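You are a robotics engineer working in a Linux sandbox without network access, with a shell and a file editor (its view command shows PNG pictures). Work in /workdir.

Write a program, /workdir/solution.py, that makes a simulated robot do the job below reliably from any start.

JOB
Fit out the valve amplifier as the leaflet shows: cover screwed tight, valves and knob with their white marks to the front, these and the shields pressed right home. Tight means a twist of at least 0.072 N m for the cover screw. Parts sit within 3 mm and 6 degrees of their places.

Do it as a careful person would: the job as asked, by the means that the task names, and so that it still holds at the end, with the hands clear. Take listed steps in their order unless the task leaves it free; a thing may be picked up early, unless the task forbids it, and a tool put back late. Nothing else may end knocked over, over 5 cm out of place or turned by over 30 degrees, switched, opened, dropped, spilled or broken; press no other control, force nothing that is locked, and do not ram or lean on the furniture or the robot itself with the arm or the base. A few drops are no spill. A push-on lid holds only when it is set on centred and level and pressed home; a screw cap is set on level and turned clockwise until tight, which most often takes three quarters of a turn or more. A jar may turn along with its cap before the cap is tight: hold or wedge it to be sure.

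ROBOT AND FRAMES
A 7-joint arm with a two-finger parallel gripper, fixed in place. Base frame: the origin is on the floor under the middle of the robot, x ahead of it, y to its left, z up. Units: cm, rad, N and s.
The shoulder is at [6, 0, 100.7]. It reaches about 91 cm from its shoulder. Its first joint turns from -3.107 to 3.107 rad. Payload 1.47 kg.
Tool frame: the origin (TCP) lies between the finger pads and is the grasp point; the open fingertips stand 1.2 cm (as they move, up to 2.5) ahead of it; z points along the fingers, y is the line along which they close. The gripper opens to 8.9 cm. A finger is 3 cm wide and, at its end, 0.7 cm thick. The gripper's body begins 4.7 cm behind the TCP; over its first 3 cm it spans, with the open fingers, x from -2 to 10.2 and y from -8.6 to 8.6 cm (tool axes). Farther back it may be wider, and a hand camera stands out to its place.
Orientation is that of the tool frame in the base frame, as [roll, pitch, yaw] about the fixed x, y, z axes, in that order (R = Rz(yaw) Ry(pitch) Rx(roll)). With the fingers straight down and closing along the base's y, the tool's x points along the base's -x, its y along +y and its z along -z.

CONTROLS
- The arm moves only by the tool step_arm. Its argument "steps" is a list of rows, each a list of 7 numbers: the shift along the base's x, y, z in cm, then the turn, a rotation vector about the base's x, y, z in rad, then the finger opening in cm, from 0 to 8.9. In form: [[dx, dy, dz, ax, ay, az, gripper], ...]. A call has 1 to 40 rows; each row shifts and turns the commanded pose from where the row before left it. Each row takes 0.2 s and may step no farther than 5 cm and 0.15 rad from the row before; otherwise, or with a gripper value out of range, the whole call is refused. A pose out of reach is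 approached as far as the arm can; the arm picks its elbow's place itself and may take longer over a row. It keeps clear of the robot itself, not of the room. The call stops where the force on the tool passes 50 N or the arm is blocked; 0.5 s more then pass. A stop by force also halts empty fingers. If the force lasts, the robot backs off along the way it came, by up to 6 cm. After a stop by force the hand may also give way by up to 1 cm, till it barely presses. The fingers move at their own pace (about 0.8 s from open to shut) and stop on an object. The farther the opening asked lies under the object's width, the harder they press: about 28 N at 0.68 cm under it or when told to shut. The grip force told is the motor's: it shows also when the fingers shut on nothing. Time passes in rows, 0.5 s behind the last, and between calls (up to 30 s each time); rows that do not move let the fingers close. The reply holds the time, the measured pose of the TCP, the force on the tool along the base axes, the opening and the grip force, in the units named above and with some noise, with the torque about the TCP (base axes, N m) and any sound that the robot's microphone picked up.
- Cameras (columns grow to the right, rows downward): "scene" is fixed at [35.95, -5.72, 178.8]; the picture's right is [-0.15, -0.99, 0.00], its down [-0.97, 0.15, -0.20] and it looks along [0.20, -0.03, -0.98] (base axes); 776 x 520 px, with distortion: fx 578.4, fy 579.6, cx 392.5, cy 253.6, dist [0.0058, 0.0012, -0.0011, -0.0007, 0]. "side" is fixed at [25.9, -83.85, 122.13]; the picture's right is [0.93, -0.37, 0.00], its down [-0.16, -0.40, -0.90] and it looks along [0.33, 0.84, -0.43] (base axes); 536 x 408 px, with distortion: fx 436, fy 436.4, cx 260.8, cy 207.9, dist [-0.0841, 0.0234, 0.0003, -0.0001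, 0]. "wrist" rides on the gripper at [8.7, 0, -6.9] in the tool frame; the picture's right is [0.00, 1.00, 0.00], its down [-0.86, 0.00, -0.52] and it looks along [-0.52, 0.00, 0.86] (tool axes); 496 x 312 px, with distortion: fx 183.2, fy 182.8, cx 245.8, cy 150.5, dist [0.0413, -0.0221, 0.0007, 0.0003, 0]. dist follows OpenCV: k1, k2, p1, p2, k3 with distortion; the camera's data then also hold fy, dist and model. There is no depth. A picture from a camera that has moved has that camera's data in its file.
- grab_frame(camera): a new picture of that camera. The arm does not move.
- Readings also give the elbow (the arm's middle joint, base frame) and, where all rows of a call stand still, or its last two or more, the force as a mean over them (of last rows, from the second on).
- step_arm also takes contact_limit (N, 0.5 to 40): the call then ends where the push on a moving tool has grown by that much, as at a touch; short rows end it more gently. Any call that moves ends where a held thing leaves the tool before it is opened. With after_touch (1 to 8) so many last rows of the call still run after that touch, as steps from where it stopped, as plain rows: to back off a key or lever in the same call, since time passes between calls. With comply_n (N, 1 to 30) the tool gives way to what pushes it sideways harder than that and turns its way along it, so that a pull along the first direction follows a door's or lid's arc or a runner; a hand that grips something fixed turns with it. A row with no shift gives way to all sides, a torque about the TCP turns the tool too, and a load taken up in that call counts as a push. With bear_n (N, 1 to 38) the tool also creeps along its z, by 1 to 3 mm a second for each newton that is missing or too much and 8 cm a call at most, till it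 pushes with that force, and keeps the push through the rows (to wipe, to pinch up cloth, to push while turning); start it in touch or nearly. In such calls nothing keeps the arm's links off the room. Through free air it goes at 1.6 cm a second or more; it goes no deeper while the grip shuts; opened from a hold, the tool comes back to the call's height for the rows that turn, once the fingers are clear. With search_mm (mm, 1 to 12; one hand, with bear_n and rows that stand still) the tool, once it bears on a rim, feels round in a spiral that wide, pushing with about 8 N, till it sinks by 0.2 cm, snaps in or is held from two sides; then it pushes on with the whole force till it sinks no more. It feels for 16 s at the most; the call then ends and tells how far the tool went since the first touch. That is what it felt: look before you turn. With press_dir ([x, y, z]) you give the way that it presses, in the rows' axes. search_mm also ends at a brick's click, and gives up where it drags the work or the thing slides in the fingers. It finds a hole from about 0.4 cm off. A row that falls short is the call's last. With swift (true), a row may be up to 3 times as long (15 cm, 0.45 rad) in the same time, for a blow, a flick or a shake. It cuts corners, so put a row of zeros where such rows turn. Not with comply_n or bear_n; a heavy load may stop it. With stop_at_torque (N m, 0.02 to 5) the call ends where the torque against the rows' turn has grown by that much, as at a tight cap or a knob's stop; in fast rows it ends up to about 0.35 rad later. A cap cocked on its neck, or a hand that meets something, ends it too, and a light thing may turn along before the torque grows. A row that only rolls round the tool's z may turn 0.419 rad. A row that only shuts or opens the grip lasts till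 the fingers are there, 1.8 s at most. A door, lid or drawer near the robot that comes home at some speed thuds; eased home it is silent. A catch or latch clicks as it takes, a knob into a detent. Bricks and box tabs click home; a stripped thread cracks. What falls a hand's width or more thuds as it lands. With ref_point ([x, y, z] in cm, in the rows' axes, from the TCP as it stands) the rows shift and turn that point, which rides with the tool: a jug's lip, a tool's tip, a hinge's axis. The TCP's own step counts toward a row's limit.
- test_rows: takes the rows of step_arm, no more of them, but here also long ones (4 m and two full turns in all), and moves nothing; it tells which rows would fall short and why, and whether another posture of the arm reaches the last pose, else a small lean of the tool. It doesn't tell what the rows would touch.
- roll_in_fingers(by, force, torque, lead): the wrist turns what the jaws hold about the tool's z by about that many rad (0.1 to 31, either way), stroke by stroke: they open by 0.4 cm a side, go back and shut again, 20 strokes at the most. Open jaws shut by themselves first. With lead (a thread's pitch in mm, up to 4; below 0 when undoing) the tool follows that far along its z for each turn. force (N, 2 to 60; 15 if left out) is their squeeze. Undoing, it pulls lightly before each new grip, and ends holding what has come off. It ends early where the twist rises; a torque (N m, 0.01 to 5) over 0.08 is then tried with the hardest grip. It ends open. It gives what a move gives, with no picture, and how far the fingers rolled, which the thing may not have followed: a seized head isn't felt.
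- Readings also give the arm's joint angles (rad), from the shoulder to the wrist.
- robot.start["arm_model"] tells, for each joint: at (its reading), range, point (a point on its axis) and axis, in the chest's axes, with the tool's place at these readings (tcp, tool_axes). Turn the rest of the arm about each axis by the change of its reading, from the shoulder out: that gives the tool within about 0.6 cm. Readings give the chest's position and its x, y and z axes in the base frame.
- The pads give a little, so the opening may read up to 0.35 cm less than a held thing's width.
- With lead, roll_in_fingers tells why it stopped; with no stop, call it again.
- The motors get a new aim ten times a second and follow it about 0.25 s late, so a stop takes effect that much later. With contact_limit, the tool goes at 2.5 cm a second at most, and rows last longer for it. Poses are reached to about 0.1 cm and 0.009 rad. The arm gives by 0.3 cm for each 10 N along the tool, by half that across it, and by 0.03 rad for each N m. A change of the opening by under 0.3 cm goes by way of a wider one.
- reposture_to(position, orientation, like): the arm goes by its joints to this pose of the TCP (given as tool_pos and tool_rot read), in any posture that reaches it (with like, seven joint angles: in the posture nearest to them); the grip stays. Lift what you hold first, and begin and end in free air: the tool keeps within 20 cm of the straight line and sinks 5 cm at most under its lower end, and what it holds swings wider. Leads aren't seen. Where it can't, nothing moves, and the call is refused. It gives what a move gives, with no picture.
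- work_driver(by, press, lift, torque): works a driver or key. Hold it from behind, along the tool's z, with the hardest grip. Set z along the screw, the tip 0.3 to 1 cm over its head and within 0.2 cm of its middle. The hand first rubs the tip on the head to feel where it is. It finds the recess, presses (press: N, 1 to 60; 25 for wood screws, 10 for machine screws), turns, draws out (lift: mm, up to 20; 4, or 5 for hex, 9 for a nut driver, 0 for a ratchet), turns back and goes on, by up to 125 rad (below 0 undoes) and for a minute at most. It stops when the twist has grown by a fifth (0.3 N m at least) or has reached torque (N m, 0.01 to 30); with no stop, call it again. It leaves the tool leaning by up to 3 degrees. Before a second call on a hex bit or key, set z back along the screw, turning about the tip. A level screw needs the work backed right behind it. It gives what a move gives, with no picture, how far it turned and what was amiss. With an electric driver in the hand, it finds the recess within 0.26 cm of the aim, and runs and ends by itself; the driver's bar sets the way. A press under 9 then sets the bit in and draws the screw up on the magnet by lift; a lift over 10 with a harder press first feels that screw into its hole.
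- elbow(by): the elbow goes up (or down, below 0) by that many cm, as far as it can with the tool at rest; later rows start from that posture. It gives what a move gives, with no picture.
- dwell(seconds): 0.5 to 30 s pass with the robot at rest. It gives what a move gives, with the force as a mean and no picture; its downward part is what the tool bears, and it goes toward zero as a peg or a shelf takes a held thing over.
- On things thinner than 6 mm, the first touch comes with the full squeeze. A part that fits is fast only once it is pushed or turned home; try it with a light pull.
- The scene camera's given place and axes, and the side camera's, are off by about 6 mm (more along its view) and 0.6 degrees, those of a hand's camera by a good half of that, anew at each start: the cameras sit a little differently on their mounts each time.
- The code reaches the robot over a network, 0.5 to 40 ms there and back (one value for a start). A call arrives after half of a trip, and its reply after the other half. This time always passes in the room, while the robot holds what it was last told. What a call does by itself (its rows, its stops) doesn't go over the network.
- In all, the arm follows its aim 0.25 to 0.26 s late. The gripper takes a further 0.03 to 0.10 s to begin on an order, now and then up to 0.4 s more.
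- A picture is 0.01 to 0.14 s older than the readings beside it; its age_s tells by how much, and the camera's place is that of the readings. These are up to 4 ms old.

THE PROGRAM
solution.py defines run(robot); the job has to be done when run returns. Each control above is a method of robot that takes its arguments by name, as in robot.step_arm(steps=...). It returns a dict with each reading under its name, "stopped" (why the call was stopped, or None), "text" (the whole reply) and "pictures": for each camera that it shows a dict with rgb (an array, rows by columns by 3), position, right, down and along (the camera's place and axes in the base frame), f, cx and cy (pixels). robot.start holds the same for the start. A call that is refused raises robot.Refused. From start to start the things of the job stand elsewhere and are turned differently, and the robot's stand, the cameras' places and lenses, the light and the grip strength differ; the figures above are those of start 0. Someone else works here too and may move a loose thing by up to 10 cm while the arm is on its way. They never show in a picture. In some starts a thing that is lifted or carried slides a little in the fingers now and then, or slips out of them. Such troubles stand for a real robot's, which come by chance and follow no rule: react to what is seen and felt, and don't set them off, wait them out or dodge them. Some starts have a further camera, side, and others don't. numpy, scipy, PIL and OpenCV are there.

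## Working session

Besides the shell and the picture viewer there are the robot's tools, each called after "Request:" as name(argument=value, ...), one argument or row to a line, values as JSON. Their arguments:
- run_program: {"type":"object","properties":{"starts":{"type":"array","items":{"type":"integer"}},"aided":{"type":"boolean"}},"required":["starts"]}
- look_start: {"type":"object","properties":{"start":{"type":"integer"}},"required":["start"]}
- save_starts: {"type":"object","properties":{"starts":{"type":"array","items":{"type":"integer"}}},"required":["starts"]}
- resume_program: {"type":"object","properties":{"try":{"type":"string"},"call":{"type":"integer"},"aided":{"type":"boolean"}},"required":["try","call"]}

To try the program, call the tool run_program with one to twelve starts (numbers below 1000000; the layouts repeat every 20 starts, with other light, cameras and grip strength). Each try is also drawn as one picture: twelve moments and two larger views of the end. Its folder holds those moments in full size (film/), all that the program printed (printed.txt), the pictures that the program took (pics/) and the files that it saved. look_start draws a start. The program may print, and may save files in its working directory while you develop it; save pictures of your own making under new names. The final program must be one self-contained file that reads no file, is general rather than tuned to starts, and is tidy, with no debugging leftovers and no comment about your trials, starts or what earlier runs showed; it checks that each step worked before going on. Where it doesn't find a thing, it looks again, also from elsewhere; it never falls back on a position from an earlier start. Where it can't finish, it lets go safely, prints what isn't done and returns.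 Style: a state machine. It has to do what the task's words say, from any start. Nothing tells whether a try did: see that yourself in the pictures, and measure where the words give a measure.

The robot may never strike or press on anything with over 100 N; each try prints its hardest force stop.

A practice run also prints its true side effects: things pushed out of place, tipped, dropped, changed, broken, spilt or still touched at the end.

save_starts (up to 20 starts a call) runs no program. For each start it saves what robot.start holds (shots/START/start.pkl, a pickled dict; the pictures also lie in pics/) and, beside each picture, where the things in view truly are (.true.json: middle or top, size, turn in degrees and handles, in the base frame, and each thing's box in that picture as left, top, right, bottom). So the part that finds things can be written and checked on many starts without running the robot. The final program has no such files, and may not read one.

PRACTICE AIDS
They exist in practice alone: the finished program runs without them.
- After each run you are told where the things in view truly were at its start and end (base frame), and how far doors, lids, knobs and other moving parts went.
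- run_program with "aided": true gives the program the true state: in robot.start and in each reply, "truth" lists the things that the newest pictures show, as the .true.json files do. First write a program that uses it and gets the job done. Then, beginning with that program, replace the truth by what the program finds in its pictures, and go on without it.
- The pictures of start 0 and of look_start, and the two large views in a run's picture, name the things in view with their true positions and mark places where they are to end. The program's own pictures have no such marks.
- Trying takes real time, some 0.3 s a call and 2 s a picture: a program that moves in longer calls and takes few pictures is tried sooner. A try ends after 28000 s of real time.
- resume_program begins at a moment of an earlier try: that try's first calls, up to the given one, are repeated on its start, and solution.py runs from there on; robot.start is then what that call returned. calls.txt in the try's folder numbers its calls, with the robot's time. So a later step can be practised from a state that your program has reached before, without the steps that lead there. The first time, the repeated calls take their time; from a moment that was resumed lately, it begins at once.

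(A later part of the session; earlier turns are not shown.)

```bash
cd /workdir; cat src/c_see.py
```

```text
# ----------------------------------------------------------------------------------------------------- vision

GREY, BLACK, WHITE, STEEL = (105, 104, 102), (22, 22, 22), (215, 215, 215), (175, 175, 175)
CREAM, WOOD, GREEN, COPPER = (190, 178, 138), (175, 128, 78), (72, 102, 88), (175, 95, 45)
TO_FEATURES = np.array([[1 / 3, 1 / 3, 1 / 3], [0.8, 0.0, -0.8], [-0.8, 1.6, -0.8]], np.float32)
TOOL_COLOURS = {'stand': (28, 62, 150), 'other stand': (200, 150, 20)}
# Radii of a valve's base at its side, foot and neck, and radius and height of the rim of its silvered cap.
VALVE_LOOKS = {'rectifier': (1.66, 1.58, 1.48, 1.25, 10.5), 'driver': (1.51, 1.47, 1.42, 1.02, 8.72),
               'power': (1.64, 1.55, 1.45, 1.36, 12.18)}
SLOTS = np.arange(-3, 4) * 0.7
TOOL_SKIRT = 11.5       # height of the lower edge of the screwdriver's body over its tip


def features(rgb):
    """Log brightness, warmth and greenness: exposure and colour cast only shift them."""
    return cv2.transform(np.log(np.asarray(rgb, np.float32) + 12.0), TO_FEATURES)


class Picture:
    """A camera's picture with its place, which a mount correction (shift and turn in its own axes) amends."""

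    def __init__(self, data, place, mount=np.zeros(6)):
        self.rgb = np.asarray(data['rgb'])
        self.focal = np.array([data['f'], data.get('fy', data['f'])])
        self.centre = np.array([data['cx'], data['cy']])
        self.dist = np.array(data.get('dist', np.zeros(5)), float)
        self.given = (np.array(place, float), np.array([data['right'], data['down'], data['along']], float).T)
        self.remount(mount)
        self.features = features(self.rgb)
        sharp, mean = (cv2.GaussianBlur(self.rgb.astype(np.float32), (0, 0), blur) for blur in (0.6, 3.0))
        self.slopes = [cv2.transform(cv2.Sobel(sharp, -1, *order, scale=1 / 8) / (mean + 12.0), TO_FEATURES)
                       for order in ((1, 0), (0, 1))]
        self.free = np.ones(self.rgb.shape[:2], np.uint8)

    def remount(self, mount):
        place, axes = self.given
        self.place = place + axes @ mount[:3]
        self.axes = axes @ Rotation.from_rotvec(mount[3:]).as_matrix()

    def project(self, points, precision=np.float32):
        """Pixels of points; those that the lens cannot show fall outside the picture."""
        local = (np.asarray(points, float) - self.place) @ self.axes
        depth = np.maximum(local[..., 2], 1e-3)
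        x, y = local[..., 0] / depth, local[..., 1] / depth
        r2, (k1, k2, p1, p2) = x * x + y * y, self.dist[:4]
        gain = 1 + r2 * (k1 + k2 * r2)
        pixels = np.stack([x * gain + 2 * p1 * x * y + p2 * (r2 + 2 * x * x),
                           y * gain + p1 * (r2 + 2 * y * y) + 2 * p2 * x * y], -1) * self.focal + self.centre
        return np.where((r2 < 2.9)[..., None], pixels, -50.0).astype(precision)

    def on_level(self, pixel, z):
        """The point at height z that a pixel shows."""
        matrix = np.array([[self.focal[0], 0, self.centre[0]], [0, self.focal[1], self.centre[1]], [0, 0, 1.0]])
        ray = self.axes @ np.r_[cv2.undistortPoints(np.array([[pixel]], float), matrix, self.dist).ravel(), 1.0]
        return self.place + ray * (z - self.place[2]) / ray[2]

    def mask_out(self, centres, radii):
        """Mark what these spheres of the robot hide."""
        for centre, radius in zip(centres, radii):
            sight = unit(centre - self.place)
            side = unit(np.cross(sight, self.axes[:, 1]))
            rim = self.project([centre + radius * (math.cos(a) * side + math.sin(a) * np.cross(sight, side))
                                for a in np.arange(0, 2 * math.pi, 0.4)])
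            rim = rim[rim[:, 0] != -50.0]
            if len(rim) > 2:
                cv2.fillConvexPoly(self.free, np.round(rim).astype(np.int32), 0)

    def mask_thing(self, thing, margin):
        """Mark what a thing hides, and a margin round it."""
        shape = KINDS[thing.kind]
        u, v = np.add(shape.half, shape.radius + margin)
        corners = self.project([thing.point(*corner) for corner in itertools.product((-u, u), (-v, v), (0.0, shape.height))])
        cv2.fillConvexPoly(self.free, cv2.convexHull(np.round(corners).astype(np.int32)), 0)

    def edges(self):
        return np.sqrt(sum((slope ** 2).sum(2) for slope in self.slopes))

    def sample(self, image, points):
        """Values of an image at points, which are arranged in rows and columns."""
        return cv2.remap(image, self.project(points), None, cv2.INTER_LINEAR)

    def shows(self, points):
        pixels = self.project(np.reshape(points, (1, -1, 3)))
        return cv2.remap(self.free, pixels, None, cv2.INTER_NEAREST).reshape(np.shape(points)[:-1]) > 0

    def plan(self, centre, half, step):
        """The level plane through centre seen from above: columns along x, rows along y; and where it is in view."""
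        ticks = np.arange(-round(half / step), round(half / step) + 1) * step
        points = centre + np.stack([*np.meshgrid(ticks, ticks), np.zeros((len(ticks),) * 2)], -1)
        pixels = self.project(points)
        blur = 0.45 * step * self.focal[0] / np.linalg.norm(centre - self.place)
        image = cv2.GaussianBlur(self.features, (0, 0), blur) if blur > 0.5 else self.features
        view, seen = cv2.remap(image, pixels, None, cv2.INTER_LINEAR), cv2.remap(self.free, pixels, None, cv2.INTER_NEAREST) > 0
        view[~seen] = np.median(view[seen], axis=0) if seen.any() else 0.0
        return view, seen


class Sketch:
    """A small drawing of a thing from above, in its own axes, to be matched with a plan view."""
    FINE = 4

    def __init__(self, half_u, half_v, step, ground):
        self.step, self.count = step, np.array([round(half_u / step), round(half_v / step)])
        columns, rows = (2 * self.count + 1) * self.FINE
        self.canvas = np.full((rows, columns, 3), ground, np.uint8)

    def fill(self, points, colour):
        pixels = (np.asarray(points) / self.step + self.count + 0.5) * self.FINE - 0.5
        cv2.fillConvexPoly(self.canvas, cv2.convexHull(np.round(pixels * 16).astype(np.int32)), colour, cv2.LINE_8, 4)

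    def box(self, u, v, half_u, half_v, colour, to=(0.0, 0.0)):
        corners = np.array([(u + a * half_u, v + b * half_v) for a in (-1, 1) for b in (-1, 1)])
        self.fill(np.r_[corners, corners + to], colour)

    def disc(self, u, v, radius, colour, to=(0.0, 0.0)):
        """A disc, drawn out toward another centre where an upright cylinder is seen at a slant."""
        ring = circle(radius, 24)[:, :2] + (u, v)
        self.fill(np.r_[ring, ring + to], colour)

    def template(self):
        small = cv2.resize(self.canvas, tuple(2 * self.count + 1), interpolation=cv2.INTER_AREA)
        return features(cv2.GaussianBlur(small, (0, 0), 0.6))


def circle(radius, count, z=0.0):
    angles = np.arange(count) * 2 * math.pi / count
    return np.stack([radius * np.cos(angles), radius * np.sin(angles), np.full(count, z)], 1)


def sketch(kind, step, slant, tool=None):
    """The template of a kind and the height that it lies at; slant is how things shift per cm of height over it."""
    slant = np.asarray(slant)
    if kind == 'chassis':
        art = Sketch(11.0, 16.0, step, GREY)
        art.box(0, 0, 10, 15, GREEN)
        for place in PLACES:
            if place.kind in VALVES:
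                art.disc(place.u, place.v, 1.6, (150, 148, 140) if place.kind == 'driver' else (200, 195, 175))
        for v in (-11.8, 11.8):
            art.box(*(np.array([6.6, v]) + 3 * slant), 3.0, 3.0, BLACK)
        art.box(*(np.array([6.6, 0.0]) + 3 * slant), 2.2, 1.3, COPPER)
        art.box(*(np.array([6.6, 0.0]) + 4 * slant), 1.1, 2.5, (70, 70, 72))
    elif kind == 'rack':
        art = Sketch(11.7, 7.2, step, GREY)
        art.box(0, 0, 10.5, 6, WOOD)
        for valve, u, v, _ in HOLES[kind]:
            art.disc(u, v, 0.85 * KINDS[valve].radius, (100, 92, 80), slant * (KINDS[valve].height - 3.0))
    elif kind == 'block':
        art = Sketch(4.8, 2.9, step, GREY)
        art.box(0, 0, 3.6, 1.8, WOOD)
    elif kind in TOOL_COLOURS:
        art = Sketch(8.7, 8.7, step, GREY)
        art.box(0, 0, 5.25, 3.5, (120, 85, 50), -6.5 * slant)
        art.box(0, 0, 5.25, 3.5, WOOD)
        art.disc(0, 0, 0.5, (90, 65, 40))
        if tool is not None:
            art.box(*(4.5 * slant), 2.2, 2.2, tool, 13.5 * slant)
    elif kind == 'cover':
        art = Sketch(5.6, 3.4, step, GREY)
        art.box(0, 0, 5, 2.8, CREAM)
        for u in SLOTS:
            art.box(u, 0, 0.15, 1.7, (45, 42, 35))
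        for u in (-3.9, 3.9):
            art.disc(u, 0, 0.3, (60, 55, 45))
    elif kind == 'shield':
        art = Sketch(2.7, 2.7, step, GREY)
        art.disc(0, 0, 2.05, STEEL)
        art.disc(0, 0, 0.9, (70, 70, 70))
    else:
        art = Sketch(2.8, 2.8, step, GREY)
        art.disc(0, 0, 1.35, (32, 32, 32), -1.8 * slant)
    return art.template()


SEARCH = {   # plan step, yaw step in degrees, yaw range in degrees
    'chassis': (0.5, 5, 360), 'rack': (0.4, 5, 360), 'block': (0.25, 6, 180), 'stand': (0.3, 6, 180),
    'other stand': (0.3, 6, 180), 'cover': (0.2, 6, 180), 'shield': (0.2, 1, 1), 'knob': (0.2, 1, 1)}


def search(picture, kind, centre, half, count=3, colour=None):
    """The best matches of a kind within half of centre, which gives the height that it stands at."""
    step, turn, span = SEARCH[kind]
    shape = KINDS[kind]
    level = np.asarray(centre, float) + UP * shape.height
    view, seen = picture.plan(level, half + step * math.hypot(*sketch(kind, step, np.zeros(2)).shape[:2]) / 2, step)
    size, middle = view.shape[0], (view.shape[0] - 1) / 2
    slant = (level - picture.place)[:2] / (picture.place[2] - level[2]) * (half < 20)
    found, apart = [], min(0.9 * shape.width, 6.0)
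    for yaw in np.radians(np.arange(0, span, turn)):
        axes = rot_z(yaw)[:2, :2]
        to_view = np.c_[axes, middle - axes @ [middle, middle]]
        turned = cv2.warpAffine(view, to_view, (size, size), flags=cv2.INTER_LINEAR | cv2.WARP_INVERSE_MAP,
                                borderMode=cv2.BORDER_REPLICATE)
        template = sketch(kind, step, slant @ axes, colour)
        scores = match(turned, template)
        for _ in range(count):
            _, score, _, (column, row) = cv2.minMaxLoc(scores)
            pixel = to_view @ np.r_[peak(scores, row, column) + (np.array(template.shape[1::-1]) - 1) / 2, 1.0]
            offset = (pixel - middle) * step
            if np.abs(offset).max() <= half and seen[round(pixel[1]), round(pixel[0])]:
                found.append(Thing(kind, np.asarray(centre, float) + np.r_[offset, 0.0], wrap(yaw), score))
            cv2.circle(scores, (column, row), round(apart / step), -1.0, -1)
    best = []
    for thing in sorted(found, key=lambda t: -t.score):
        if all(math.dist(thing.foot, other.foot) > apart or (span > 180 and abs(wrap(thing.yaw - other.yaw)) > 2.0)
               for other in best):
            best.append(thing)
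    return best[:count]


def search_stand(picture, kind, centre, half):
    """Matches of a stand with its electric screwdriver, which shows as a large blue or yellow patch."""
    step, stands = 0.4, []
    view, seen = picture.plan(centre + UP * 16.0, half, step)
    warmth = view[..., 1] - np.median(view[..., 1])
    mask = warmth < -0.55 if kind == 'stand' else (warmth > 0.85) & (view[..., 2] > 0.35)
    mask = cv2.morphologyEx((mask & seen).astype(np.uint8), cv2.MORPH_OPEN, np.ones((4, 4), np.uint8))
    _, _, stats, middles = cv2.connectedComponentsWithStats(mask)
    for area, middle in zip(stats[1:, cv2.CC_STAT_AREA] * step ** 2, middles[1:]):
        if 11.0 < area < 130.0:
            near = centre + np.r_[(middle - (len(view) - 1) / 2) * step, 0.0]
            stands += search(picture, kind, near, 6.0, 1, TOOL_COLOURS[kind])
    return [stand for stand in stands if stand.score > 0.45]


def match(view, template):
    """Normalised correlation, damped where the view has far less contrast than the template."""
    rows, columns = template.shape[:2]
    centred = template - template.mean((0, 1))
    product = cv2.matchTemplate(view - view.mean((0, 1)), centred, cv2.TM_CCORR)
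    mean, square = (cv2.blur(image, (columns, rows), anchor=(0, 0))[:product.shape[0], :product.shape[1]]
                    for image in (view, view * view))
    own = float((centred ** 2).sum(2).mean())
    spread = np.maximum((square - mean * mean).sum(2), 0) + 0.04 * own
    return product / (rows * columns * np.sqrt(spread * own))


def peak(scores, row, column):
    """Column and row of a maximum, to a fraction of a pixel."""
    def vertex(line, at):
        if not 0 < at < len(line) - 1:
            return at
        a, b, c = line[at - 1:at + 2]
        return at + float(np.clip((a - c) / min(2 * (a - 2 * b + c), -1e-9), -0.5, 0.5))
    return np.array([vertex(scores[row], column), vertex(scores[:, column], row)])
```

```bash
cd /workdir; cat src/d_fit.py
```

```text
class Outline:
    """The edges of a kind that show from an eye point, as short strokes of three points in the kind's own frame."""

    def __init__(self, kind, eye):
        self.eye, self.facing, self.strokes = eye, math.atan2(eye[1], eye[0]), []
        shape = KINDS.get(kind)
        if kind in FALLEN:
            part, foot, axes = own_frame(kind)
            look = Outline('screw in profile' if part == 'screw' else part, (eye - foot) @ axes)
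            self.add(foot + np.array(look.strokes) @ axes.T)
        elif kind in HOLES:
            self.box(*shape.half, 0.0, shape.height, 1.2)
        elif kind == 'tool':
            self.screwdriver(shape.height)
        elif kind == 'cover':
            self.cover(shape)
        elif kind in VALVES:
            side, foot, neck, cap, cap_height = VALVE_LOOKS[kind]
            self.tube(side, PIN + 0.3, PIN + 2.4, foot=False)
            self.arc(foot, PIN, 1.25)
            self.arc(neck, PIN + 2.55, 0.9)
            self.arc(cap, cap_height)
        elif kind == 'shield':
            self.tube(2.07, 0.0, shape.height, 1.5, foot=False)
            self.rim(2.07, 0.0, eye[2] < 0.0)
            self.rim(2.07, shape.height, eye[2] > shape.height)
            if eye[2] > shape.height:
                self.arc(0.9, shape.height)
        elif kind == 'knob':
            self.tube(shape.radius, 0.0, shape.height, foot=False)
            for z, facing in ((0.0, eye[2] < 0.0), (shape.height, eye[2] > shape.height)):
                if facing:
                    self.arc(shape.radius, z, 1.3, back=True)
                else:
                    self.rim(shape.radius, z, False)
        elif kind == 'screw in profile':
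            self.tube(0.2, 0.0, 1.5, 0.3, foot=False)
            self.tube(0.45, 1.6, 1.9, 0.3, foot=False)
            self.arc(0.2, 0.0, 1.2, count=1)
            self.arc(0.4, 1.95, 1.2, count=3)
        elif kind == 'screw':
            self.arc(shape.radius, shape.height - 0.15)
            self.tube(0.2, 0.8, 1.2, 0.4, foot=False)
        elif kind == 'post':
            self.arc(0.55, 0.0)
            self.arc(0.25, 0.0)
        elif kind == 'chassis':
            for name, u, v, w in LANDMARKS:
                self.strokes += [stroke + (u, v, DECK + w) for stroke in Outline(name, eye - (u, v, DECK + w)).strokes]
        else:
            self.socket(kind)

    def cover(self, shape):
        """The edges of the faces that are turned to the eye, and the slots and holes in its top."""
        middle, half = UP * shape.height / 2, np.array([*shape.half, shape.height / 2])
        for axis, *signs in itertools.product(range(3), (-1, 1), (-1, 1)):
            side = np.insert(signs, axis, 0)
            if (side * (self.eye - middle) > half + 0.5).any():
                self.line(*(middle + half * np.insert(signs, axis, end) for end in (-1, 1)), 1.0)
        if self.eye[2] > shape.height + 0.5:
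            for u, side in itertools.product(SLOTS, (-0.15, 0.15)):
                self.line((u + side, -1.5, shape.height), (u + side, 1.5, shape.height), 1.5)
            for u in (-3.9, 3.9):
                self.arc(0.3, shape.height, centre=(u, 0.0))

    def screwdriver(self, top):
        """The white cross on its top, the rims of its body and the body's two outer edges."""
        for turn in (rot_z(quarter * math.pi / 2) for quarter in range(4)):
            for side in (-0.12, 0.12):
                self.line(turn @ (0.18, side, top), turn @ (0.5, side, top), 0.16)
            self.line(turn @ (0.53, -0.08, top), turn @ (0.53, 0.08, top), 0.16)
            facing = self.eye @ turn[:, 0] > 2.1
            self.line(*(turn @ (2.08, end, TOOL_SKIRT if facing else top - 0.3) for end in (-1.5, 1.5)), 0.5)
            if facing != (self.eye @ turn[:, 1] > 2.1):
                self.line(turn @ (2.0, 2.0, TOOL_SKIRT + 0.5), turn @ (2.0, 2.0, top - 1.0), 2.0)

    def socket(self, kind):
        """The pin holes of a socket, or the dots round the knob's shaft, with the white dot in front."""
        if kind == 'dial':
            dots = [(1.85, angle, 0.13) for angle in range(-120, 151, 30)] + [(1.85, 180, 0.25)]
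        elif kind == 'small socket':
            dots = [(0.963, angle, 0.22) for angle in (180, 90, -90, 30, -30)] + [(2.4, 180, 0.25)]
        else:
            dots = [(0.8, 44, 0.25), (0.8, -44, 0.25), (0.826, 134, 0.25), (0.826, -134, 0.25), (2.4, 180, 0.25)]
            self.arc(1.6, 0.0)
        for distance, angle, radius in dots:
            self.arc(radius, 0.0, centre=(rot_z(math.radians(angle)) @ [distance, 0, 0])[:2])

    def add(self, points):
        self.strokes += list(points.reshape(-1, 3, 3))

    def line(self, a, b, step):
        count = 3 * max(1, round(math.dist(a, b) / step))
        self.add(np.asarray(a, float) + np.outer((np.arange(count) + 0.5) / count, np.subtract(b, a)))

    def rim(self, radius, z, whole):
        self.arc(radius, z, math.pi if whole else math.acos(min(radius / math.hypot(*self.eye[:2]), 1.0)))

    def arc(self, radius, z, span=math.pi, centre=(0.0, 0.0), back=False, count=None):
        count = 3 * (count or max(6 if span > 3 else 4, round(2 * span * radius / 0.6)))
        angles = self.facing + math.pi * back + span * (2 * (np.arange(count) + 0.5) / count - 1)
        self.add(np.stack([centre[0] + radius * np.cos(angles), centre[1] + radius * np.sin(angles), np.full(count, z)], 1))

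    def tube(self, radius, low, high, step=0.6, foot=True):
        edge = math.acos(min(radius / math.hypot(*self.eye[:2]), 1.0))
        for angle in (self.facing - edge, self.facing + edge):
            self.line(rot_z(angle) @ [radius, 0, low], rot_z(angle) @ [radius, 0, high], step)
        if foot:
            self.arc(radius, low, edge)

    def box(self, half_u, half_v, low, high, step):
        corners = np.array([(-half_u, -half_v), (half_u, -half_v), (half_u, half_v), (-half_u, half_v)])
        for a, b in zip(corners, np.roll(corners, -1, 0)):
            self.line((*a, high), (*b, high), step)
            if (self.eye[:2] - (a + b) / 2) @ unit(a + b) > 1.0:
                self.line((*a, low), (*b, low), step)


# Landmarks on the bare chassis: look, u, v, height over the deck.
LANDMARKS = (('socket', -0.2, 0.0, 0.04), ('socket', -0.4, 11.8, 0.04), ('socket', -0.4, -11.8, 0.04),
             ('small socket', -6.0, 6.8, 0.04), ('small socket', -6.0, -6.8, 0.04), ('dial', -6.6, 0.0, 0.01),
             ('post', 6.6, 3.9, POST), ('post', 6.6, -3.9, POST))


def level_freedoms(shift, turn=0.0):
    """How far a standing thing may be from where it is expected: rows of a shift and a turn."""
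    return np.array([[shift, 0, 0, 0, 0, 0], [0, shift, 0, 0, 0, 0], [0, 0, 0, 0, 0, turn]])[:3 if turn else 2]


def fit_outline(picture, kind, foot, axes, freedoms, hidden=None):
    """Move a thing within its freedoms until its edges lie on the picture's: foot, axes and a score from 0 to 1."""
    amounts, score = np.zeros(len(freedoms)), 0.0

    def placed(amount):
        twist = amount @ freedoms
        return foot + twist[:3], Rotation.from_rotvec(twist[3:]).as_matrix() @ axes

    for pixel_step in (1.2, 0.5, 0.2, 0.08):
        at, turned = placed(amounts)
        own = np.array(Outline(kind, (picture.place - at) @ turned).strokes)
        clear = picture.shows(at + own @ turned.T).all(1)
        if hidden is not None:
            clear &= ~hidden(at + own[:, 1] @ turned.T)
        if clear.sum() < max(6, 0.3 * len(own)):
            return foot, axes, 0.0
        own = own[clear]
        pixels = picture.project(at + own @ turned.T)
        along = unit(pixels[:, 2] - pixels[:, 0])
        moves = np.array([picture.project(a + own @ t.T) - pixels for a, t in map(placed, amounts + 0.1 * np.eye(len(amounts)))]) * 10
        steps = pixel_step / np.maximum(np.abs(moves).max((1, 2, 3)), 1.0)
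        counts = np.minimum(np.ceil(1 / steps), 14) if pixel_step > 1 else np.full(len(steps), 3)
        steps = 1 / counts if pixel_step > 1 else steps
        grid = np.array(list(itertools.product(*(np.arange(-n, n + 1) * step for n, step in zip(counts, steps)))))
        trials = (pixels + np.tensordot(grid, moves, 1)).reshape(len(grid), -1, 2).astype(np.float32)
        slope_x, slope_y = (cv2.remap(image, trials, None, cv2.INTER_LINEAR).reshape(len(grid), -1, 3, 3).mean(2)
                            for image in picture.slopes)
        contrast = np.linalg.norm(slope_x * along[:, 1:] - slope_y * along[:, :1], axis=2)
        scores = (contrast / (contrast + 0.05)).mean(1)
        best = np.argmax(scores - 0.02 * ((amounts + grid) ** 2).sum(1))
        amounts, score = amounts + grid[best], float(scores[best])
    return *placed(amounts), score


def fit_thing(picture, thing, shift, turn=0.0, hidden=None):
    """A standing thing as the picture has it."""
    foot, axes, score = fit_outline(picture, thing.kind, thing.foot, rot_z(thing.yaw), level_freedoms(shift, turn), hidden)
    return replace(thing, foot=foot, yaw=math.atan2(axes[1, 0], axes[0, 0]), score=score)


def find_mark(picture, kind, foot, axes):
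    """Direction of the white mark in the part's own frame, and how clearly it stands out."""
    step = math.radians(1.5)
    eye = (picture.place - foot) @ axes
    angles = math.atan2(eye[1], eye[0]) + np.arange(-120, 120) * step
    if kind == 'knob':
        rings, width, span = [(r, KINDS[kind].height) for r in np.linspace(0.65, 1.2, 6)], 16, 120
    else:
        rings, width, span = [(VALVE_LOOKS[kind][0] + 0.01, z) for z in np.linspace(PIN + 0.6, PIN + 2.1, 8)], 10, 38
    own = np.array([np.stack([r * np.cos(angles), r * np.sin(angles), np.full(len(angles), z)], 1) for r, z in rings])
    points = foot + own @ axes.T
    # On a driver valve's cream base, light and shade outdo the mark; there it is told by being less warm.
    whiteness = np.log(picture.rgb.astype(np.float32) + 12.0) @ np.float32([-(kind == 'driver'), 0.0, 1.0])
    rows = picture.sample(cv2.GaussianBlur(whiteness, (0, 0), 0.5), points)
    flanks = np.roll(rows, width, 1), np.roll(rows, -width, 1)
    ridge = np.median(np.where(picture.shows(points), rows - np.maximum(*flanks), 0.0), axis=0)
    best = 120 - span + int(np.argmax(ridge[120 - span:120 + span + 1]))
    around = np.arange(best - width, best + width + 1)
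    profile = rows.mean(0).take(around, mode='wrap')
    profile -= np.linspace(profile[0], profile[-1], len(profile))
    weights = np.maximum(profile - 0.4 * profile.max(), 0) + 1e-9
    return wrap(angles[0] + step * (weights @ around) / weights.sum()), float(ridge[best]) * (abs(best - 120) < span - 1 or span == 120)


def find_line(picture, foot, axes, reach):
    """The white line on a knob, near the knob's own x: its direction, the knob's foot as it tells, and the match."""
    step, margin = 0.02, round(reach / 0.02)
    along, across = np.meshgrid(np.arange(-10 - margin, 59 + margin) * step, np.arange(-22 - margin, 23 + margin) * step)
    bar = ((along > 0.25) & (np.abs(across) < 0.13)).astype(np.float32)
    template = cv2.GaussianBlur(bar, (0, 0), 0.07 / step)[margin:-margin, margin:-margin]
    own, grey = np.stack([along, across, np.full(bar.shape, KINDS['knob'].height)], -1), picture.rgb.astype(np.float32).mean(2)
    matches = []
    for angle in np.radians(np.arange(-20, 20.1, 0.5)):
        turned = axes @ rot_z(angle)
        scores = cv2.matchTemplate(picture.sample(grey, foot + own @ turned.T), template, cv2.TM_CCOEFF_NORMED)
        _, score, _, at = cv2.minMaxLoc(scores)
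        matches.append((angle, foot + turned[:, :2] @ (np.array(at) - margin) * step, score))
    return max(matches, key=lambda found: found[2])


def fit_screwdriver(picture, foot, axes):
    """The held screwdriver, whose x is toward the camera: foot, axes and the match.

    The white cross on its top gives the place of that end, and the lower edge of its blue body gives the tilt.
    Where that edge is out of sight, it is taken to have turned about the pads."""
    height, step = KINDS['tool'].height, 0.03
    top, red = foot + axes[:, 2] * height, np.log(picture.rgb[..., 0].astype(np.float32) + 12.0)
    plane = np.stack(np.meshgrid(*[np.arange(-70, 71) * step] * 2), -1)
    cross = ((np.abs(plane).max(2) < 0.53) & (np.abs(plane).min(2) < 0.12)).astype(np.float32)
    template, matches = cv2.GaussianBlur(cross, (0, 0), 1.3)[45:-45, 45:-45], []
    for centre in top + np.outer(np.arange(-1.2, 1.21, 0.1), unit(top - picture.place)):
        scores = cv2.matchTemplate(picture.sample(red, centre + plane @ axes[:, :2].T), template, cv2.TM_CCOEFF_NORMED)
        _, score, _, (column, row) = cv2.minMaxLoc(scores)
        matches.append((score, *(centre + axes[:, 0] * (peak(scores, row, column)[0] - 45) * step)))
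    scores, centres = np.array(matches)[:, 0], np.array(matches)[:, 1:]
    top, expected = np.average(centres, 0, np.maximum(scores - scores.max() + 0.02, 0)), top
    if (picture.place - top) @ axes[:, 0] < 2.7:
        axes = Rotation.from_rotvec(axes[:, 1] * ((top - expected) @ axes[:, 0]) / 4.1).as_matrix() @ axes
        return top - axes[:, 2] * height, axes, float(scores.max())
    rgb = cv2.GaussianBlur(picture.rgb.astype(np.float32), (0, 0), 0.7)
    blue = (rgb[..., 2] - rgb[..., 0]) / (rgb[..., 2] + rgb[..., 0] + 20)
    tilted = Rotation.from_rotvec(np.outer(np.arange(0.2, -0.2, -0.002), axes[:, 1])).as_matrix() @ axes
    skirt = np.array([(2.08, y, TOOL_SKIRT - height) for y in (-1.2, -0.9, -0.6, 0.6, 0.9, 1.2)])
    profile = picture.sample(np.clip(blue - np.median(blue), 0.0, 0.3), top + np.einsum('nij,kj->nki', tilted, skirt)).mean(1)
    drop = profile[:-16] - profile[16:]
    axes = tilted[8 + round(np.average(np.arange(len(drop)), weights=np.maximum(drop - 0.7 * drop.max(), 0) + 1e-9))]
    return top - axes[:, 2] * height, axes, float(scores.max()) * (drop.max() > 0.05)


def calibrate(pictures, chassis, mount):
    """Correct the hand camera's mount and the chassis' pose together, from the landmarks in several views."""
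    own = np.array([(u, v, DECK + w) for _, u, v, w in LANDMARKS])

    def landmarks(x):
        return x[6:9] + own @ rot_z(x[9]).T

    def misses(x):
        for picture in pictures:
            picture.remount(x[:6])
        predicted = [picture.project(landmarks(x), float) for picture in pictures]
        pixels = np.ravel([predicted[view][index] - pixel for view, index, pixel in seen])
        return np.r_[pixels / (1 + (pixels / 0.5) ** 2) ** 0.25, 1.2 * x[:3], 100.0 * x[3:6], 1.5 * (x[8] - BENCH_Z)]

    x = np.r_[mount, chassis.foot, chassis.yaw]
    for shift in (0.3, 0.15):
        seen = []
        for view, picture in enumerate(pictures):
            picture.remount(x[:6])
            whole = fit_thing(picture, Thing('chassis', x[6:9], x[9]), 3 * shift, 0.1 * shift)
            for index, (name, *_) in enumerate(LANDMARKS):
                found = fit_thing(picture, Thing(name, whole.point(*own[index]), whole.yaw), shift)
                if found.score > 0.45:
                    seen.append((view, index, picture.project(found.foot, float)))
        if len(seen) < 4 * len(pictures):
            raise Trouble('too few landmarks of the chassis are in view')
        result = least_squares(misses, x)
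        x = result.x
    return x[:6], Thing('chassis', x[6:9], wrap(x[9]), 1.0), float(np.median(np.abs(result.fun)))


def find_chassis(picture, centre, half):
    """The match whose sockets and posts fit best, or None."""
    fits = [fit_thing(picture, guess, 0.8, 0.07) for guess in search(picture, 'chassis', centre, half, 5)]
    best = max(fits, key=lambda thing: thing.score, default=None)
    return best if best is not None and best.score > 0.48 else None


def distinct(things):
    """The best-scoring things, less those that overlap a better one."""
    kept = []
    for thing in sorted(things, key=lambda t: -t.score):
        if all(math.dist(thing.foot, other.foot) > 0.8 * KINDS[thing.kind].width for other in kept):
            kept.append(thing)
    return kept


def evidence(picture, kind, feet, yaw):
    """How far a picture's edges speak for or against a thing, at each of some feet that lie close together."""
    axes, middle = rot_z(yaw), feet.mean(0)
    strokes = np.array(Outline(kind, (picture.place - middle) @ axes).strokes) @ axes.T
    ends, pixels = picture.project(middle + strokes), picture.project(feet[:, None] + strokes[:, 1])
    cosine, sine = np.hsplit(unit(ends[:, 2] - ends[:, 0]), 2)
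    slope_x, slope_y = (cv2.remap(image, pixels, None, cv2.INTER_LINEAR) for image in picture.slopes)
    across, along = (np.sqrt(np.einsum('ijk,ijk->ij', slope, slope))
                     for slope in (slope_x * sine - slope_y * cosine, slope_x * cosine + slope_y * sine))
    contrast = np.maximum(across - along, 0.0)
    return ((contrast / (contrast + 0.05) - 0.22) * cv2.remap(picture.free, pixels, None, cv2.INTER_NEAREST)).sum(1)


def square(half, count):
    """Level offsets on a grid that reaches half to each side."""
    ticks = np.linspace(-half, half, count)
    return np.array([(x, y, 0.0) for x in ticks for y in ticks])


def is_hidden(points, eye, prisms):
    """Whether upright prisms stand between points and an eye above them."""
    sight = eye - points
    rays = points[:, None] + np.arange(0.2, 13.0, 0.8)[:, None] * (sight / sight[:, 2:])[:, None]
    return ((prism_gaps(rays, prisms) < 0) & (rays[..., 2, None] < prisms[:, 6])).any((1, 2))


class Hunt:
    """Looks for a lost part in pictures from several sides, in all the ways that it can lie."""
    STEPS = {'cover': 0.5, 'shield': 0.4, 'knob': 0.25, 'screw': 0.15}
    PROOF = {'cover': 20.0, 'shield': 8.0, 'knob': 7.0, 'screw': 3.0}

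    def __init__(self, pictures, world):
        self.pictures, self.world, self.prisms = pictures, world, world.prisms()

    def find(self, part, spot, reach, guesses):
        """The best match among these guesses and on the ground within reach of a spot."""
        step, tiles = self.STEPS[part], math.ceil(reach / 3.5)
        matches = []
        for middle in spot + square(reach - reach / tiles, tiles):
            feet = self.world.ground(middle + square(reach / tiles - step / 2, round(2 * reach / tiles / step)))
            matches += [self.best(kind, feet, np.arange(0.0, math.pi, self.yaw_step(kind, 1.3 * step))) for kind in WAYS[part]]
        matches = sorted(matches, key=lambda thing: -thing.score)[:8] + guesses
        matches = [self.polish(replace(thing, yaw=thing.yaw + flip), step) for thing in matches for flip in (0.0, math.pi)]
        return max(matches, key=lambda thing: thing.score)

    def best(self, kind, feet, yaws):
        """The best of these feet and yaws. A picture has no say where known things hide the part."""
        in_sight = [~is_hidden(feet + UP * KINDS[kind].height, picture.place, self.prisms) for picture in self.pictures]
        scores = np.array([sum(evidence(picture, kind, feet, yaw) * say for picture, say in zip(self.pictures, in_sight))
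                           for yaw in yaws]) / len(self.pictures)
        turn, at = np.unravel_index(np.argmax(scores), scores.shape)
        return Thing(kind, feet[at], wrap(yaws[turn]), float(scores[turn, at]))

    @staticmethod
    def yaw_step(kind, step):
        """The turn that shifts a kind's corners by a step; a full one for round things."""
        shape = KINDS[kind]
        return step / math.hypot(*shape.half) if shape.half[0] else 2 * math.pi

    def polish(self, thing, step):
        for fine in (step / 2, step / 5):
            turns = np.arange(-2, 3) * self.yaw_step(thing.kind, fine) if KINDS[thing.kind].half[0] else np.zeros(1)
            thing = self.best(thing.kind, thing.foot + square(3 * fine, 7), thing.yaw + turns)
        if thing.kind in WAYS['knob']:
            thing.score += 8.0 * min(self.line_clarity(thing), 0.6)
        return thing

    def line_clarity(self, knob):
        """A knob's outline is the same from both ends; how clearly does its white line show on the end taken for its top?"""
        _, foot, axes = own_frame(knob.kind)
        foot, axes = knob.point(*foot), rot_z(knob.yaw) @ axes
        facing = [picture for picture in self.pictures if unit(picture.place - foot) @ axes[:, 2] > 0.35]
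        return max((find_mark(picture, 'knob', foot, axes)[1] for picture in facing), default=0.25)
```

```bash
cd /workdir; cat src/e_arm.py
```

```text
# ------------------------------------------------------------------------------------------------ arm and eyes

CHASSIS_FIT = 0.62      # with most of its landmarks hidden, the chassis fits nearly this well in wrong places
BODY_EDGE = 0.69        # slope of the hand camera's line of sight past the gripper's body


class Arm:
    """The robot's controls in terms of hand poses."""

    def __init__(self, robot):
        self.robot, self.opening = robot, min(robot.start['finger_gap'], 8.9)
        self.snapped = False        # whether the part in work has been heard to snap home
        self.note(robot.start)

    def note(self, reply):
        self.reply, self.gap, self.joints = reply, reply['finger_gap'], np.array(reply['joint angles'])
        self.position = np.array(reply['tool_pos'], float)
        self.axes = Rotation.from_euler('xyz', reply['tool_rot']).as_matrix()
        heard = reply.get('text', '').partition('heard')[2].partition('\n')[0]
        if 'snap' in heard or 'pop' in heard:
            self.snapped = heard.rfind('snap') > heard.rfind('pop')

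    @property
    def pose(self):
        return np.r_[self.position, math.atan2(self.axes[0, 1], -self.axes[1, 1]), math.atan2(self.axes[2, 0], -self.axes[2, 2])]

    @property
    def load(self):
        """The force that pushes the hand up."""
        return self.reply.get('mean force', self.reply['force'])[2]

    def at(self, point):
        """Where a point of the tool frame is."""
        return self.position + self.axes @ point

    def step(self, rows, **options):
        """Run rows of shifts and turns; tells whether they all ran."""
        for first in range(0, len(rows), 40):
            steps = [[*map(float, row), float(self.opening)] for row in rows[first:first + 40]]
            self.note(self.robot.step_arm(steps=steps, **options))
            if self.reply['stopped'] or 'out of reach' in self.reply['text']:
                return False
        return True

    def nudge(self, shift, turn=(0.0, 0.0, 0.0)):
        """Shift the hand a little, and rest while the force is read."""
        self.step([np.r_[shift, turn], np.zeros(6), np.zeros(6)])

    def give_way(self, shift, point=None):
        """Nudge the hand, and let it yield to a push from the side; and to a torque about a point of the tool frame."""
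        force, turn = np.array(self.reply.get('mean force', self.reply['force'])), np.zeros(3)
        if point is not None:
            lever = self.axes @ point
            turn = np.clip(0.05 * (self.reply['moment'] - np.cross(lever / 100, force)), -0.012, 0.012)
            shift = shift - np.cross(turn, lever)
        self.nudge(shift + np.clip(0.02 * force, -0.08, 0.08) * [1, 1, 0], turn)

    def rows_through(self, poses):
        turns = Rotation.from_matrix([self.axes, *tool_axes(poses[:, 3], poses[:, 4])])
        return np.c_[np.diff(np.vstack([self.position, poses[:, :3]]), axis=0), (turns[1:] * turns[:-1].inv()).as_rotvec()]

    def follow(self, poses):
        """Go through the poses of a planned path and come to rest; tells whether it got there."""
        return self.step(np.r_[self.rows_through(poses), np.zeros((1, 6))])

    def line(self, pose, pace=0.5, touch=None):
        """Go straight to a pose, by pace for each row; tells whether it got there without a touch."""
        whole = self.rows_through(pose[None])[0]
        count = math.ceil(max(np.linalg.norm(whole[:3]) / pace, np.linalg.norm(whole[3:]) / 0.06, 1))
        return self.step([whole / count] * count, **({'contact_limit': touch} if touch else {}))

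    def align(self, pose, point, tolerance=0.05):
        """Nudge the hand until a point of the tool frame lies where it would at this pose.

        The joints move in small jumps, so the tolerance is eased from try to try."""
        axes = tool_axes(*pose[3:])
        for attempt in range(12):
            miss = pose[:3] + axes @ point - self.at(point)
            turn = Rotation.from_matrix(axes @ self.axes.T).as_rotvec()
            turn *= np.linalg.norm(turn) > 0.007 + 0.001 * attempt
            if np.linalg.norm(miss * [1, 1, 0.4]) < tolerance + 0.004 * attempt and not turn.any():
                return
            row = (0.6 if attempt else 0.9) * np.r_[miss - np.cross(turn, self.axes @ point), turn]
            self.step([row / max(np.linalg.norm(row[:3]), np.linalg.norm(row[3:]) / 0.06, 1.0)])

    def fingers(self, opening):
        self.opening = float(np.clip(opening, 0.0, 8.9))
        self.step(np.zeros((1, 6)))

    def bear(self, force, rows=8, slide=(0.0, 0.0)):
        """Press straight down with a force, sliding sideways at first."""
        steps = np.zeros((rows, 6))
        steps[:3, :2] = np.divide(slide, 3)
        self.step(steps, bear_n=force, press_dir=DOWN.tolist())

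    def feel_round(self):
        """Bear on a rim and spiral until what is held sinks in."""
        self.step(np.zeros((4, 6)), bear_n=5.0, search_mm=5.0, press_dir=DOWN.tolist())

    def run_screwdriver(self):
        """Press on the screwdriver, which then runs, for some seconds; tells whether the twist has reached its mark.

        The hand creeps round with the bit, as the stop by torque needs a turn to measure against."""
        self.step([[0, 0, 0, 0, 0, -0.004]] * 25, bear_n=8.0, press_dir=DOWN.tolist(), stop_at_torque=SCREW_TWIST)
        return 'torque grew' in (self.reply['stopped'] or '') or abs(self.reply['moment'][2]) > 1.5 * SCREW_TWIST

    def reposture(self, joints):
        """Take the posture nearest to these joint angles, with the tool where it is."""
        self.note(self.robot.reposture_to(position=self.position.tolist(), like=joints.tolist(),
                                          orientation=Rotation.from_matrix(self.axes).as_euler('xyz').tolist()))


class Eyes:
    """Takes pictures and finds the things of the job in them."""

    def __init__(self, robot, arm, world):
        self.robot, self.arm, self.world = robot, arm, world
        self.mount = np.zeros(6)
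        self.first = None           # the fixed camera's picture from before the work, with its true place and axes

    def hand(self):
        spheres = hand_spheres(self.arm.gap)
        picture = Picture(self.robot.grab_frame(camera='wrist')['pictures']['wrist'], self.arm.at(CAMERA_IN_TOOL), self.mount)
        self.mask(picture, spheres[spheres[:, 2] > -6.0])
        picture.free[round(picture.centre[1] + BODY_EDGE * picture.focal[1]):] = 0
        return picture

    def mask(self, picture, spheres):
        """Leave out of a picture what these spheres of the tool frame hide."""
        picture.mask_out(self.arm.position + spheres[:, :3] @ self.arm.axes.T, spheres[:, 3] + 0.25)

    def fixed(self):
        """A picture of the fixed camera, less what the arm hides."""
        data = self.robot.grab_frame(camera='scene')['pictures']['scene']
        picture = Picture(data, data['position'])
        if self.first is not None:
            picture.place, picture.axes = self.first.place, self.first.axes
        links = [np.array(self.arm.reply['elbow']), self.arm.at([0.0, 0.0, -30.0]), self.arm.position]
        centres = np.concatenate([np.linspace(a, b, 10) for a, b in zip(links, links[1:])])
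        picture.mask_out(centres, np.full(len(centres), 6.0))
        self.mask(picture, hand_spheres(self.arm.gap))
        return picture

    def correct(self, picture):
        """Shift the fixed camera so that it shows the chassis where the hand's camera has measured it."""
        self.first, true = picture, self.world.chassis
        seen = find_chassis(picture, true.foot, 5.0)
        if seen is not None:
            freedoms = np.r_[level_freedoms(0.3, 0.02), [np.r_[3.0 * unit(true.foot - picture.place), 0, 0, 0]]]
            foot, axes, _ = fit_outline(picture, 'chassis', seen.foot, rot_z(seen.yaw), freedoms)
            turn = rot_z(true.yaw) @ axes.T
            picture.place, picture.axes = true.foot + turn @ (picture.place - foot), turn @ picture.axes

    def novelties(self, part, near, count):
        """Spots where the fixed camera shows edges that it did not show at first, on the scale of a part and near a point."""
        picture, world, size = self.fixed(), self.world, KINDS[part].width / 2
        for place in world.fitted:
            picture.mask_thing(world.at_home(place), 0.6)
        new = np.maximum(picture.edges() - 1.3 * cv2.dilate(self.first.edges(), np.ones((3, 3))) - 0.02, 0.0)
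        new = np.minimum(new, 0.15) * cv2.erode(picture.free & self.first.free, np.ones((5, 5)))
        scale, (x, y) = picture.focal[0] / (picture.place[2] - world.bench), picture.project(near)
        rows, columns = np.indices(new.shape)
        heat = cv2.GaussianBlur(new, (0, 0), size * scale) / (1 + (np.hypot(columns - x, rows - y) / scale / 15.0) ** 2)
        spots = []
        for _ in range(count):
            pixel = cv2.minMaxLoc(heat)[3]
            cv2.circle(heat, pixel, round((1.5 + 1.5 * size) * scale), 0.0, -1)
            ray = np.linspace(picture.on_level(pixel, world.bench + 14.0), picture.on_level(pixel, world.bench), 71)
            under = world.ground(ray)
            spots.append(under[np.argmax(ray[:, 2] < under[:, 2] + 1.5 * size)])
        return spots

    def fit_chassis(self, picture, guess):
        """The chassis by those of its landmarks that its parts do not hide."""
        prisms = np.array([thing.prism() for thing in [guess, *(self.world.at_home(place, guess) for place in self.world.fitted)]])
        return fit_thing(picture, guess, 0.8, 0.07, lambda points: is_hidden(points, picture.place, prisms))

    def refind_chassis(self, picture):
        """The chassis near where it was, or None."""
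        former = self.world.chassis
        guesses = [former] + [guess for guess in search(picture, 'chassis', former.foot, 14.0, 4)
                              if abs(wrap(guess.yaw - former.yaw)) < 1.0]
        best = max((self.fit_chassis(picture, guess) for guess in guesses), key=lambda thing: thing.score)
        return best if best.score > CHASSIS_FIT else None

    def take_stock(self, picture, centre, half, kinds=('stand', 'other stand', 'rack', 'cover', 'shield', 'block', 'knob')):
        """Find the loose things round centre and bring the world up to date; returns what was found.

        A thing that is not where one was known must show better than one that is."""
        world, centre, fresh = self.world, np.r_[centre[:2], self.world.bench], []
        for kind in filter(world.wanted, kinds):
            found, known = [], world.of_kind(kind)
            upright = kind in TOOL_COLOURS and (kind, 0) not in world.emptied
            for guess in search_stand(picture, kind, centre, half) if upright else search(picture, kind, centre, half, 5):
                if guess.score > 0.25 and world.is_free(guess, fresh):
                    former = min(known, key=lambda other: math.dist(other.foot, guess.foot), default=None)
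                    moved = math.inf if former is None else math.dist(former.foot, guess.foot)
                    thing = self.verify(picture, guess, former)
                    if thing.score > (0.5 if moved < 3.0 else 0.56 if world.lacks(kind) else 0.62 if moved < 13.0 else 1.0):
                        found.append(thing)
            found = distinct(found)[:world.wanted(kind)]
            world.merge(kind, found, picture)
            fresh += found
        return fresh

    def verify(self, picture, guess, former):
        """Fit a match by its edges, and check it by what only the real thing has."""
        thing = fit_thing(picture, guess, 0.8, 0.1 * (KINDS[guess.kind].half[0] > 0))
        if thing.kind == 'rack':
            valves = [fit_thing(picture, valve, 0.3).score for valve in self.world.contents(thing)]
            thing.score = 0.5 * thing.score + 0.5 * np.mean([score for score in valves if score] or [thing.score])
        elif thing.kind == 'shield':
            thing.score = 0.5 * (thing.score + guess.score)
        elif thing.kind == 'knob':
            mark, clarity = find_mark(picture, 'knob', thing.foot, np.eye(3))
            thing.yaw, thing.score = mark, thing.score * (clarity > 0.25)
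        elif thing.kind in HOLES and former is not None and abs(wrap(thing.yaw - former.yaw)) > math.pi / 2:
            thing.yaw = wrap(thing.yaw + math.pi)
        return thing

    def part(self, picture, thing, shift):
        """Measure a part where it stands, and tell whether its mark shows; None if it is not there."""
        found = fit_thing(picture, thing, shift, {'cover': 0.1, 'tool': 0.3}.get(thing.kind, 0.0))
        if found.score < (0.36 if thing.kind == 'shield' else 0.5):     # a shield mirrors the bench
            return None, False
        mark = self.mark(picture, thing.kind, found.foot, np.eye(3))
        if mark is not None:
            found.yaw = mark
        return found, mark is not None or thing.kind not in MARKED

    @staticmethod
    def mark(picture, kind, foot, axes):
        """Direction of a part's white mark in these axes; None if it has none or it does not show."""
        if kind not in MARKED:
            return None
        mark, clarity = find_mark(picture, kind, foot, axes)
        if clarity < (0.055 if kind == 'driver' else 0.25):
            return None
        return mark + (find_line(picture, foot, axes @ rot_z(mark), 0.3)[0] if kind == 'knob' else 0.0)

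    def held(self, picture, hold):
        """How the part sits in the fingers as the picture has it; None if it does not show."""
        arm, kind, turn = self.arm, hold.kind, 0.0
        foot, axes, across = arm.at(hold.foot), arm.axes @ hold.axes(), arm.axes[:, 1]
        along = np.cross(across, axes[:, 2])
        if kind == 'screw' or kind in FALLEN:
            return None
        if kind == 'tool':
            foot, axes, score = fit_screwdriver(picture, foot, axes @ rot_z(-hold.spin))
            score -= 0.3
        elif kind == 'knob':
            # Only its line shows against the dark fingers; a shift of that is taken as a slide along the knob's axis.
            turn, apparent, score = find_line(picture, foot, axes, 0.9)
            sight = foot + axes[:, 2] * KINDS['knob'].height - picture.place
            foot = foot - axes[:, 2] * ((apparent - foot) @ along) * (sight @ axes[:, 2]) / (sight @ along)
            score -= 0.4
        else:
            freedoms = np.array([np.r_[0.6 * along, 0, 0, 0], np.r_[0.8 * axes[:, 2], 0, 0, 0],
                                 0.1 * np.r_[np.cross(across, foot - arm.position), across]])
            # The cover's slots also match when they are a few off; the tall parts may have slid far down.
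            starts = np.outer(np.arange(-3, 4), along) if kind == 'cover' else np.outer((0.0, -1.3, -2.6), axes[:, 2])
            fits = [fit_outline(picture, kind, foot + start, axes, freedoms) for start in starts]
            foot, axes, score = max(fits, key=lambda fit: fit[2] - 0.01 * math.dist(fit[0], foot))
            if kind in VALVES:
                centred = fit_outline(picture, kind, foot, axes, np.c_[[0.2 * across, 0.15 * along], np.zeros((2, 3))])[0]
                turn = self.mark(picture, kind, centred, axes) or 0.0
        upright = arm.axes.T @ axes[:, 2]
        seen = Hold(kind, arm.axes.T @ (foot - arm.position), math.atan2(upright[0], -upright[2]), hold.spin + turn)
        return seen if score > 0.4 else None
```

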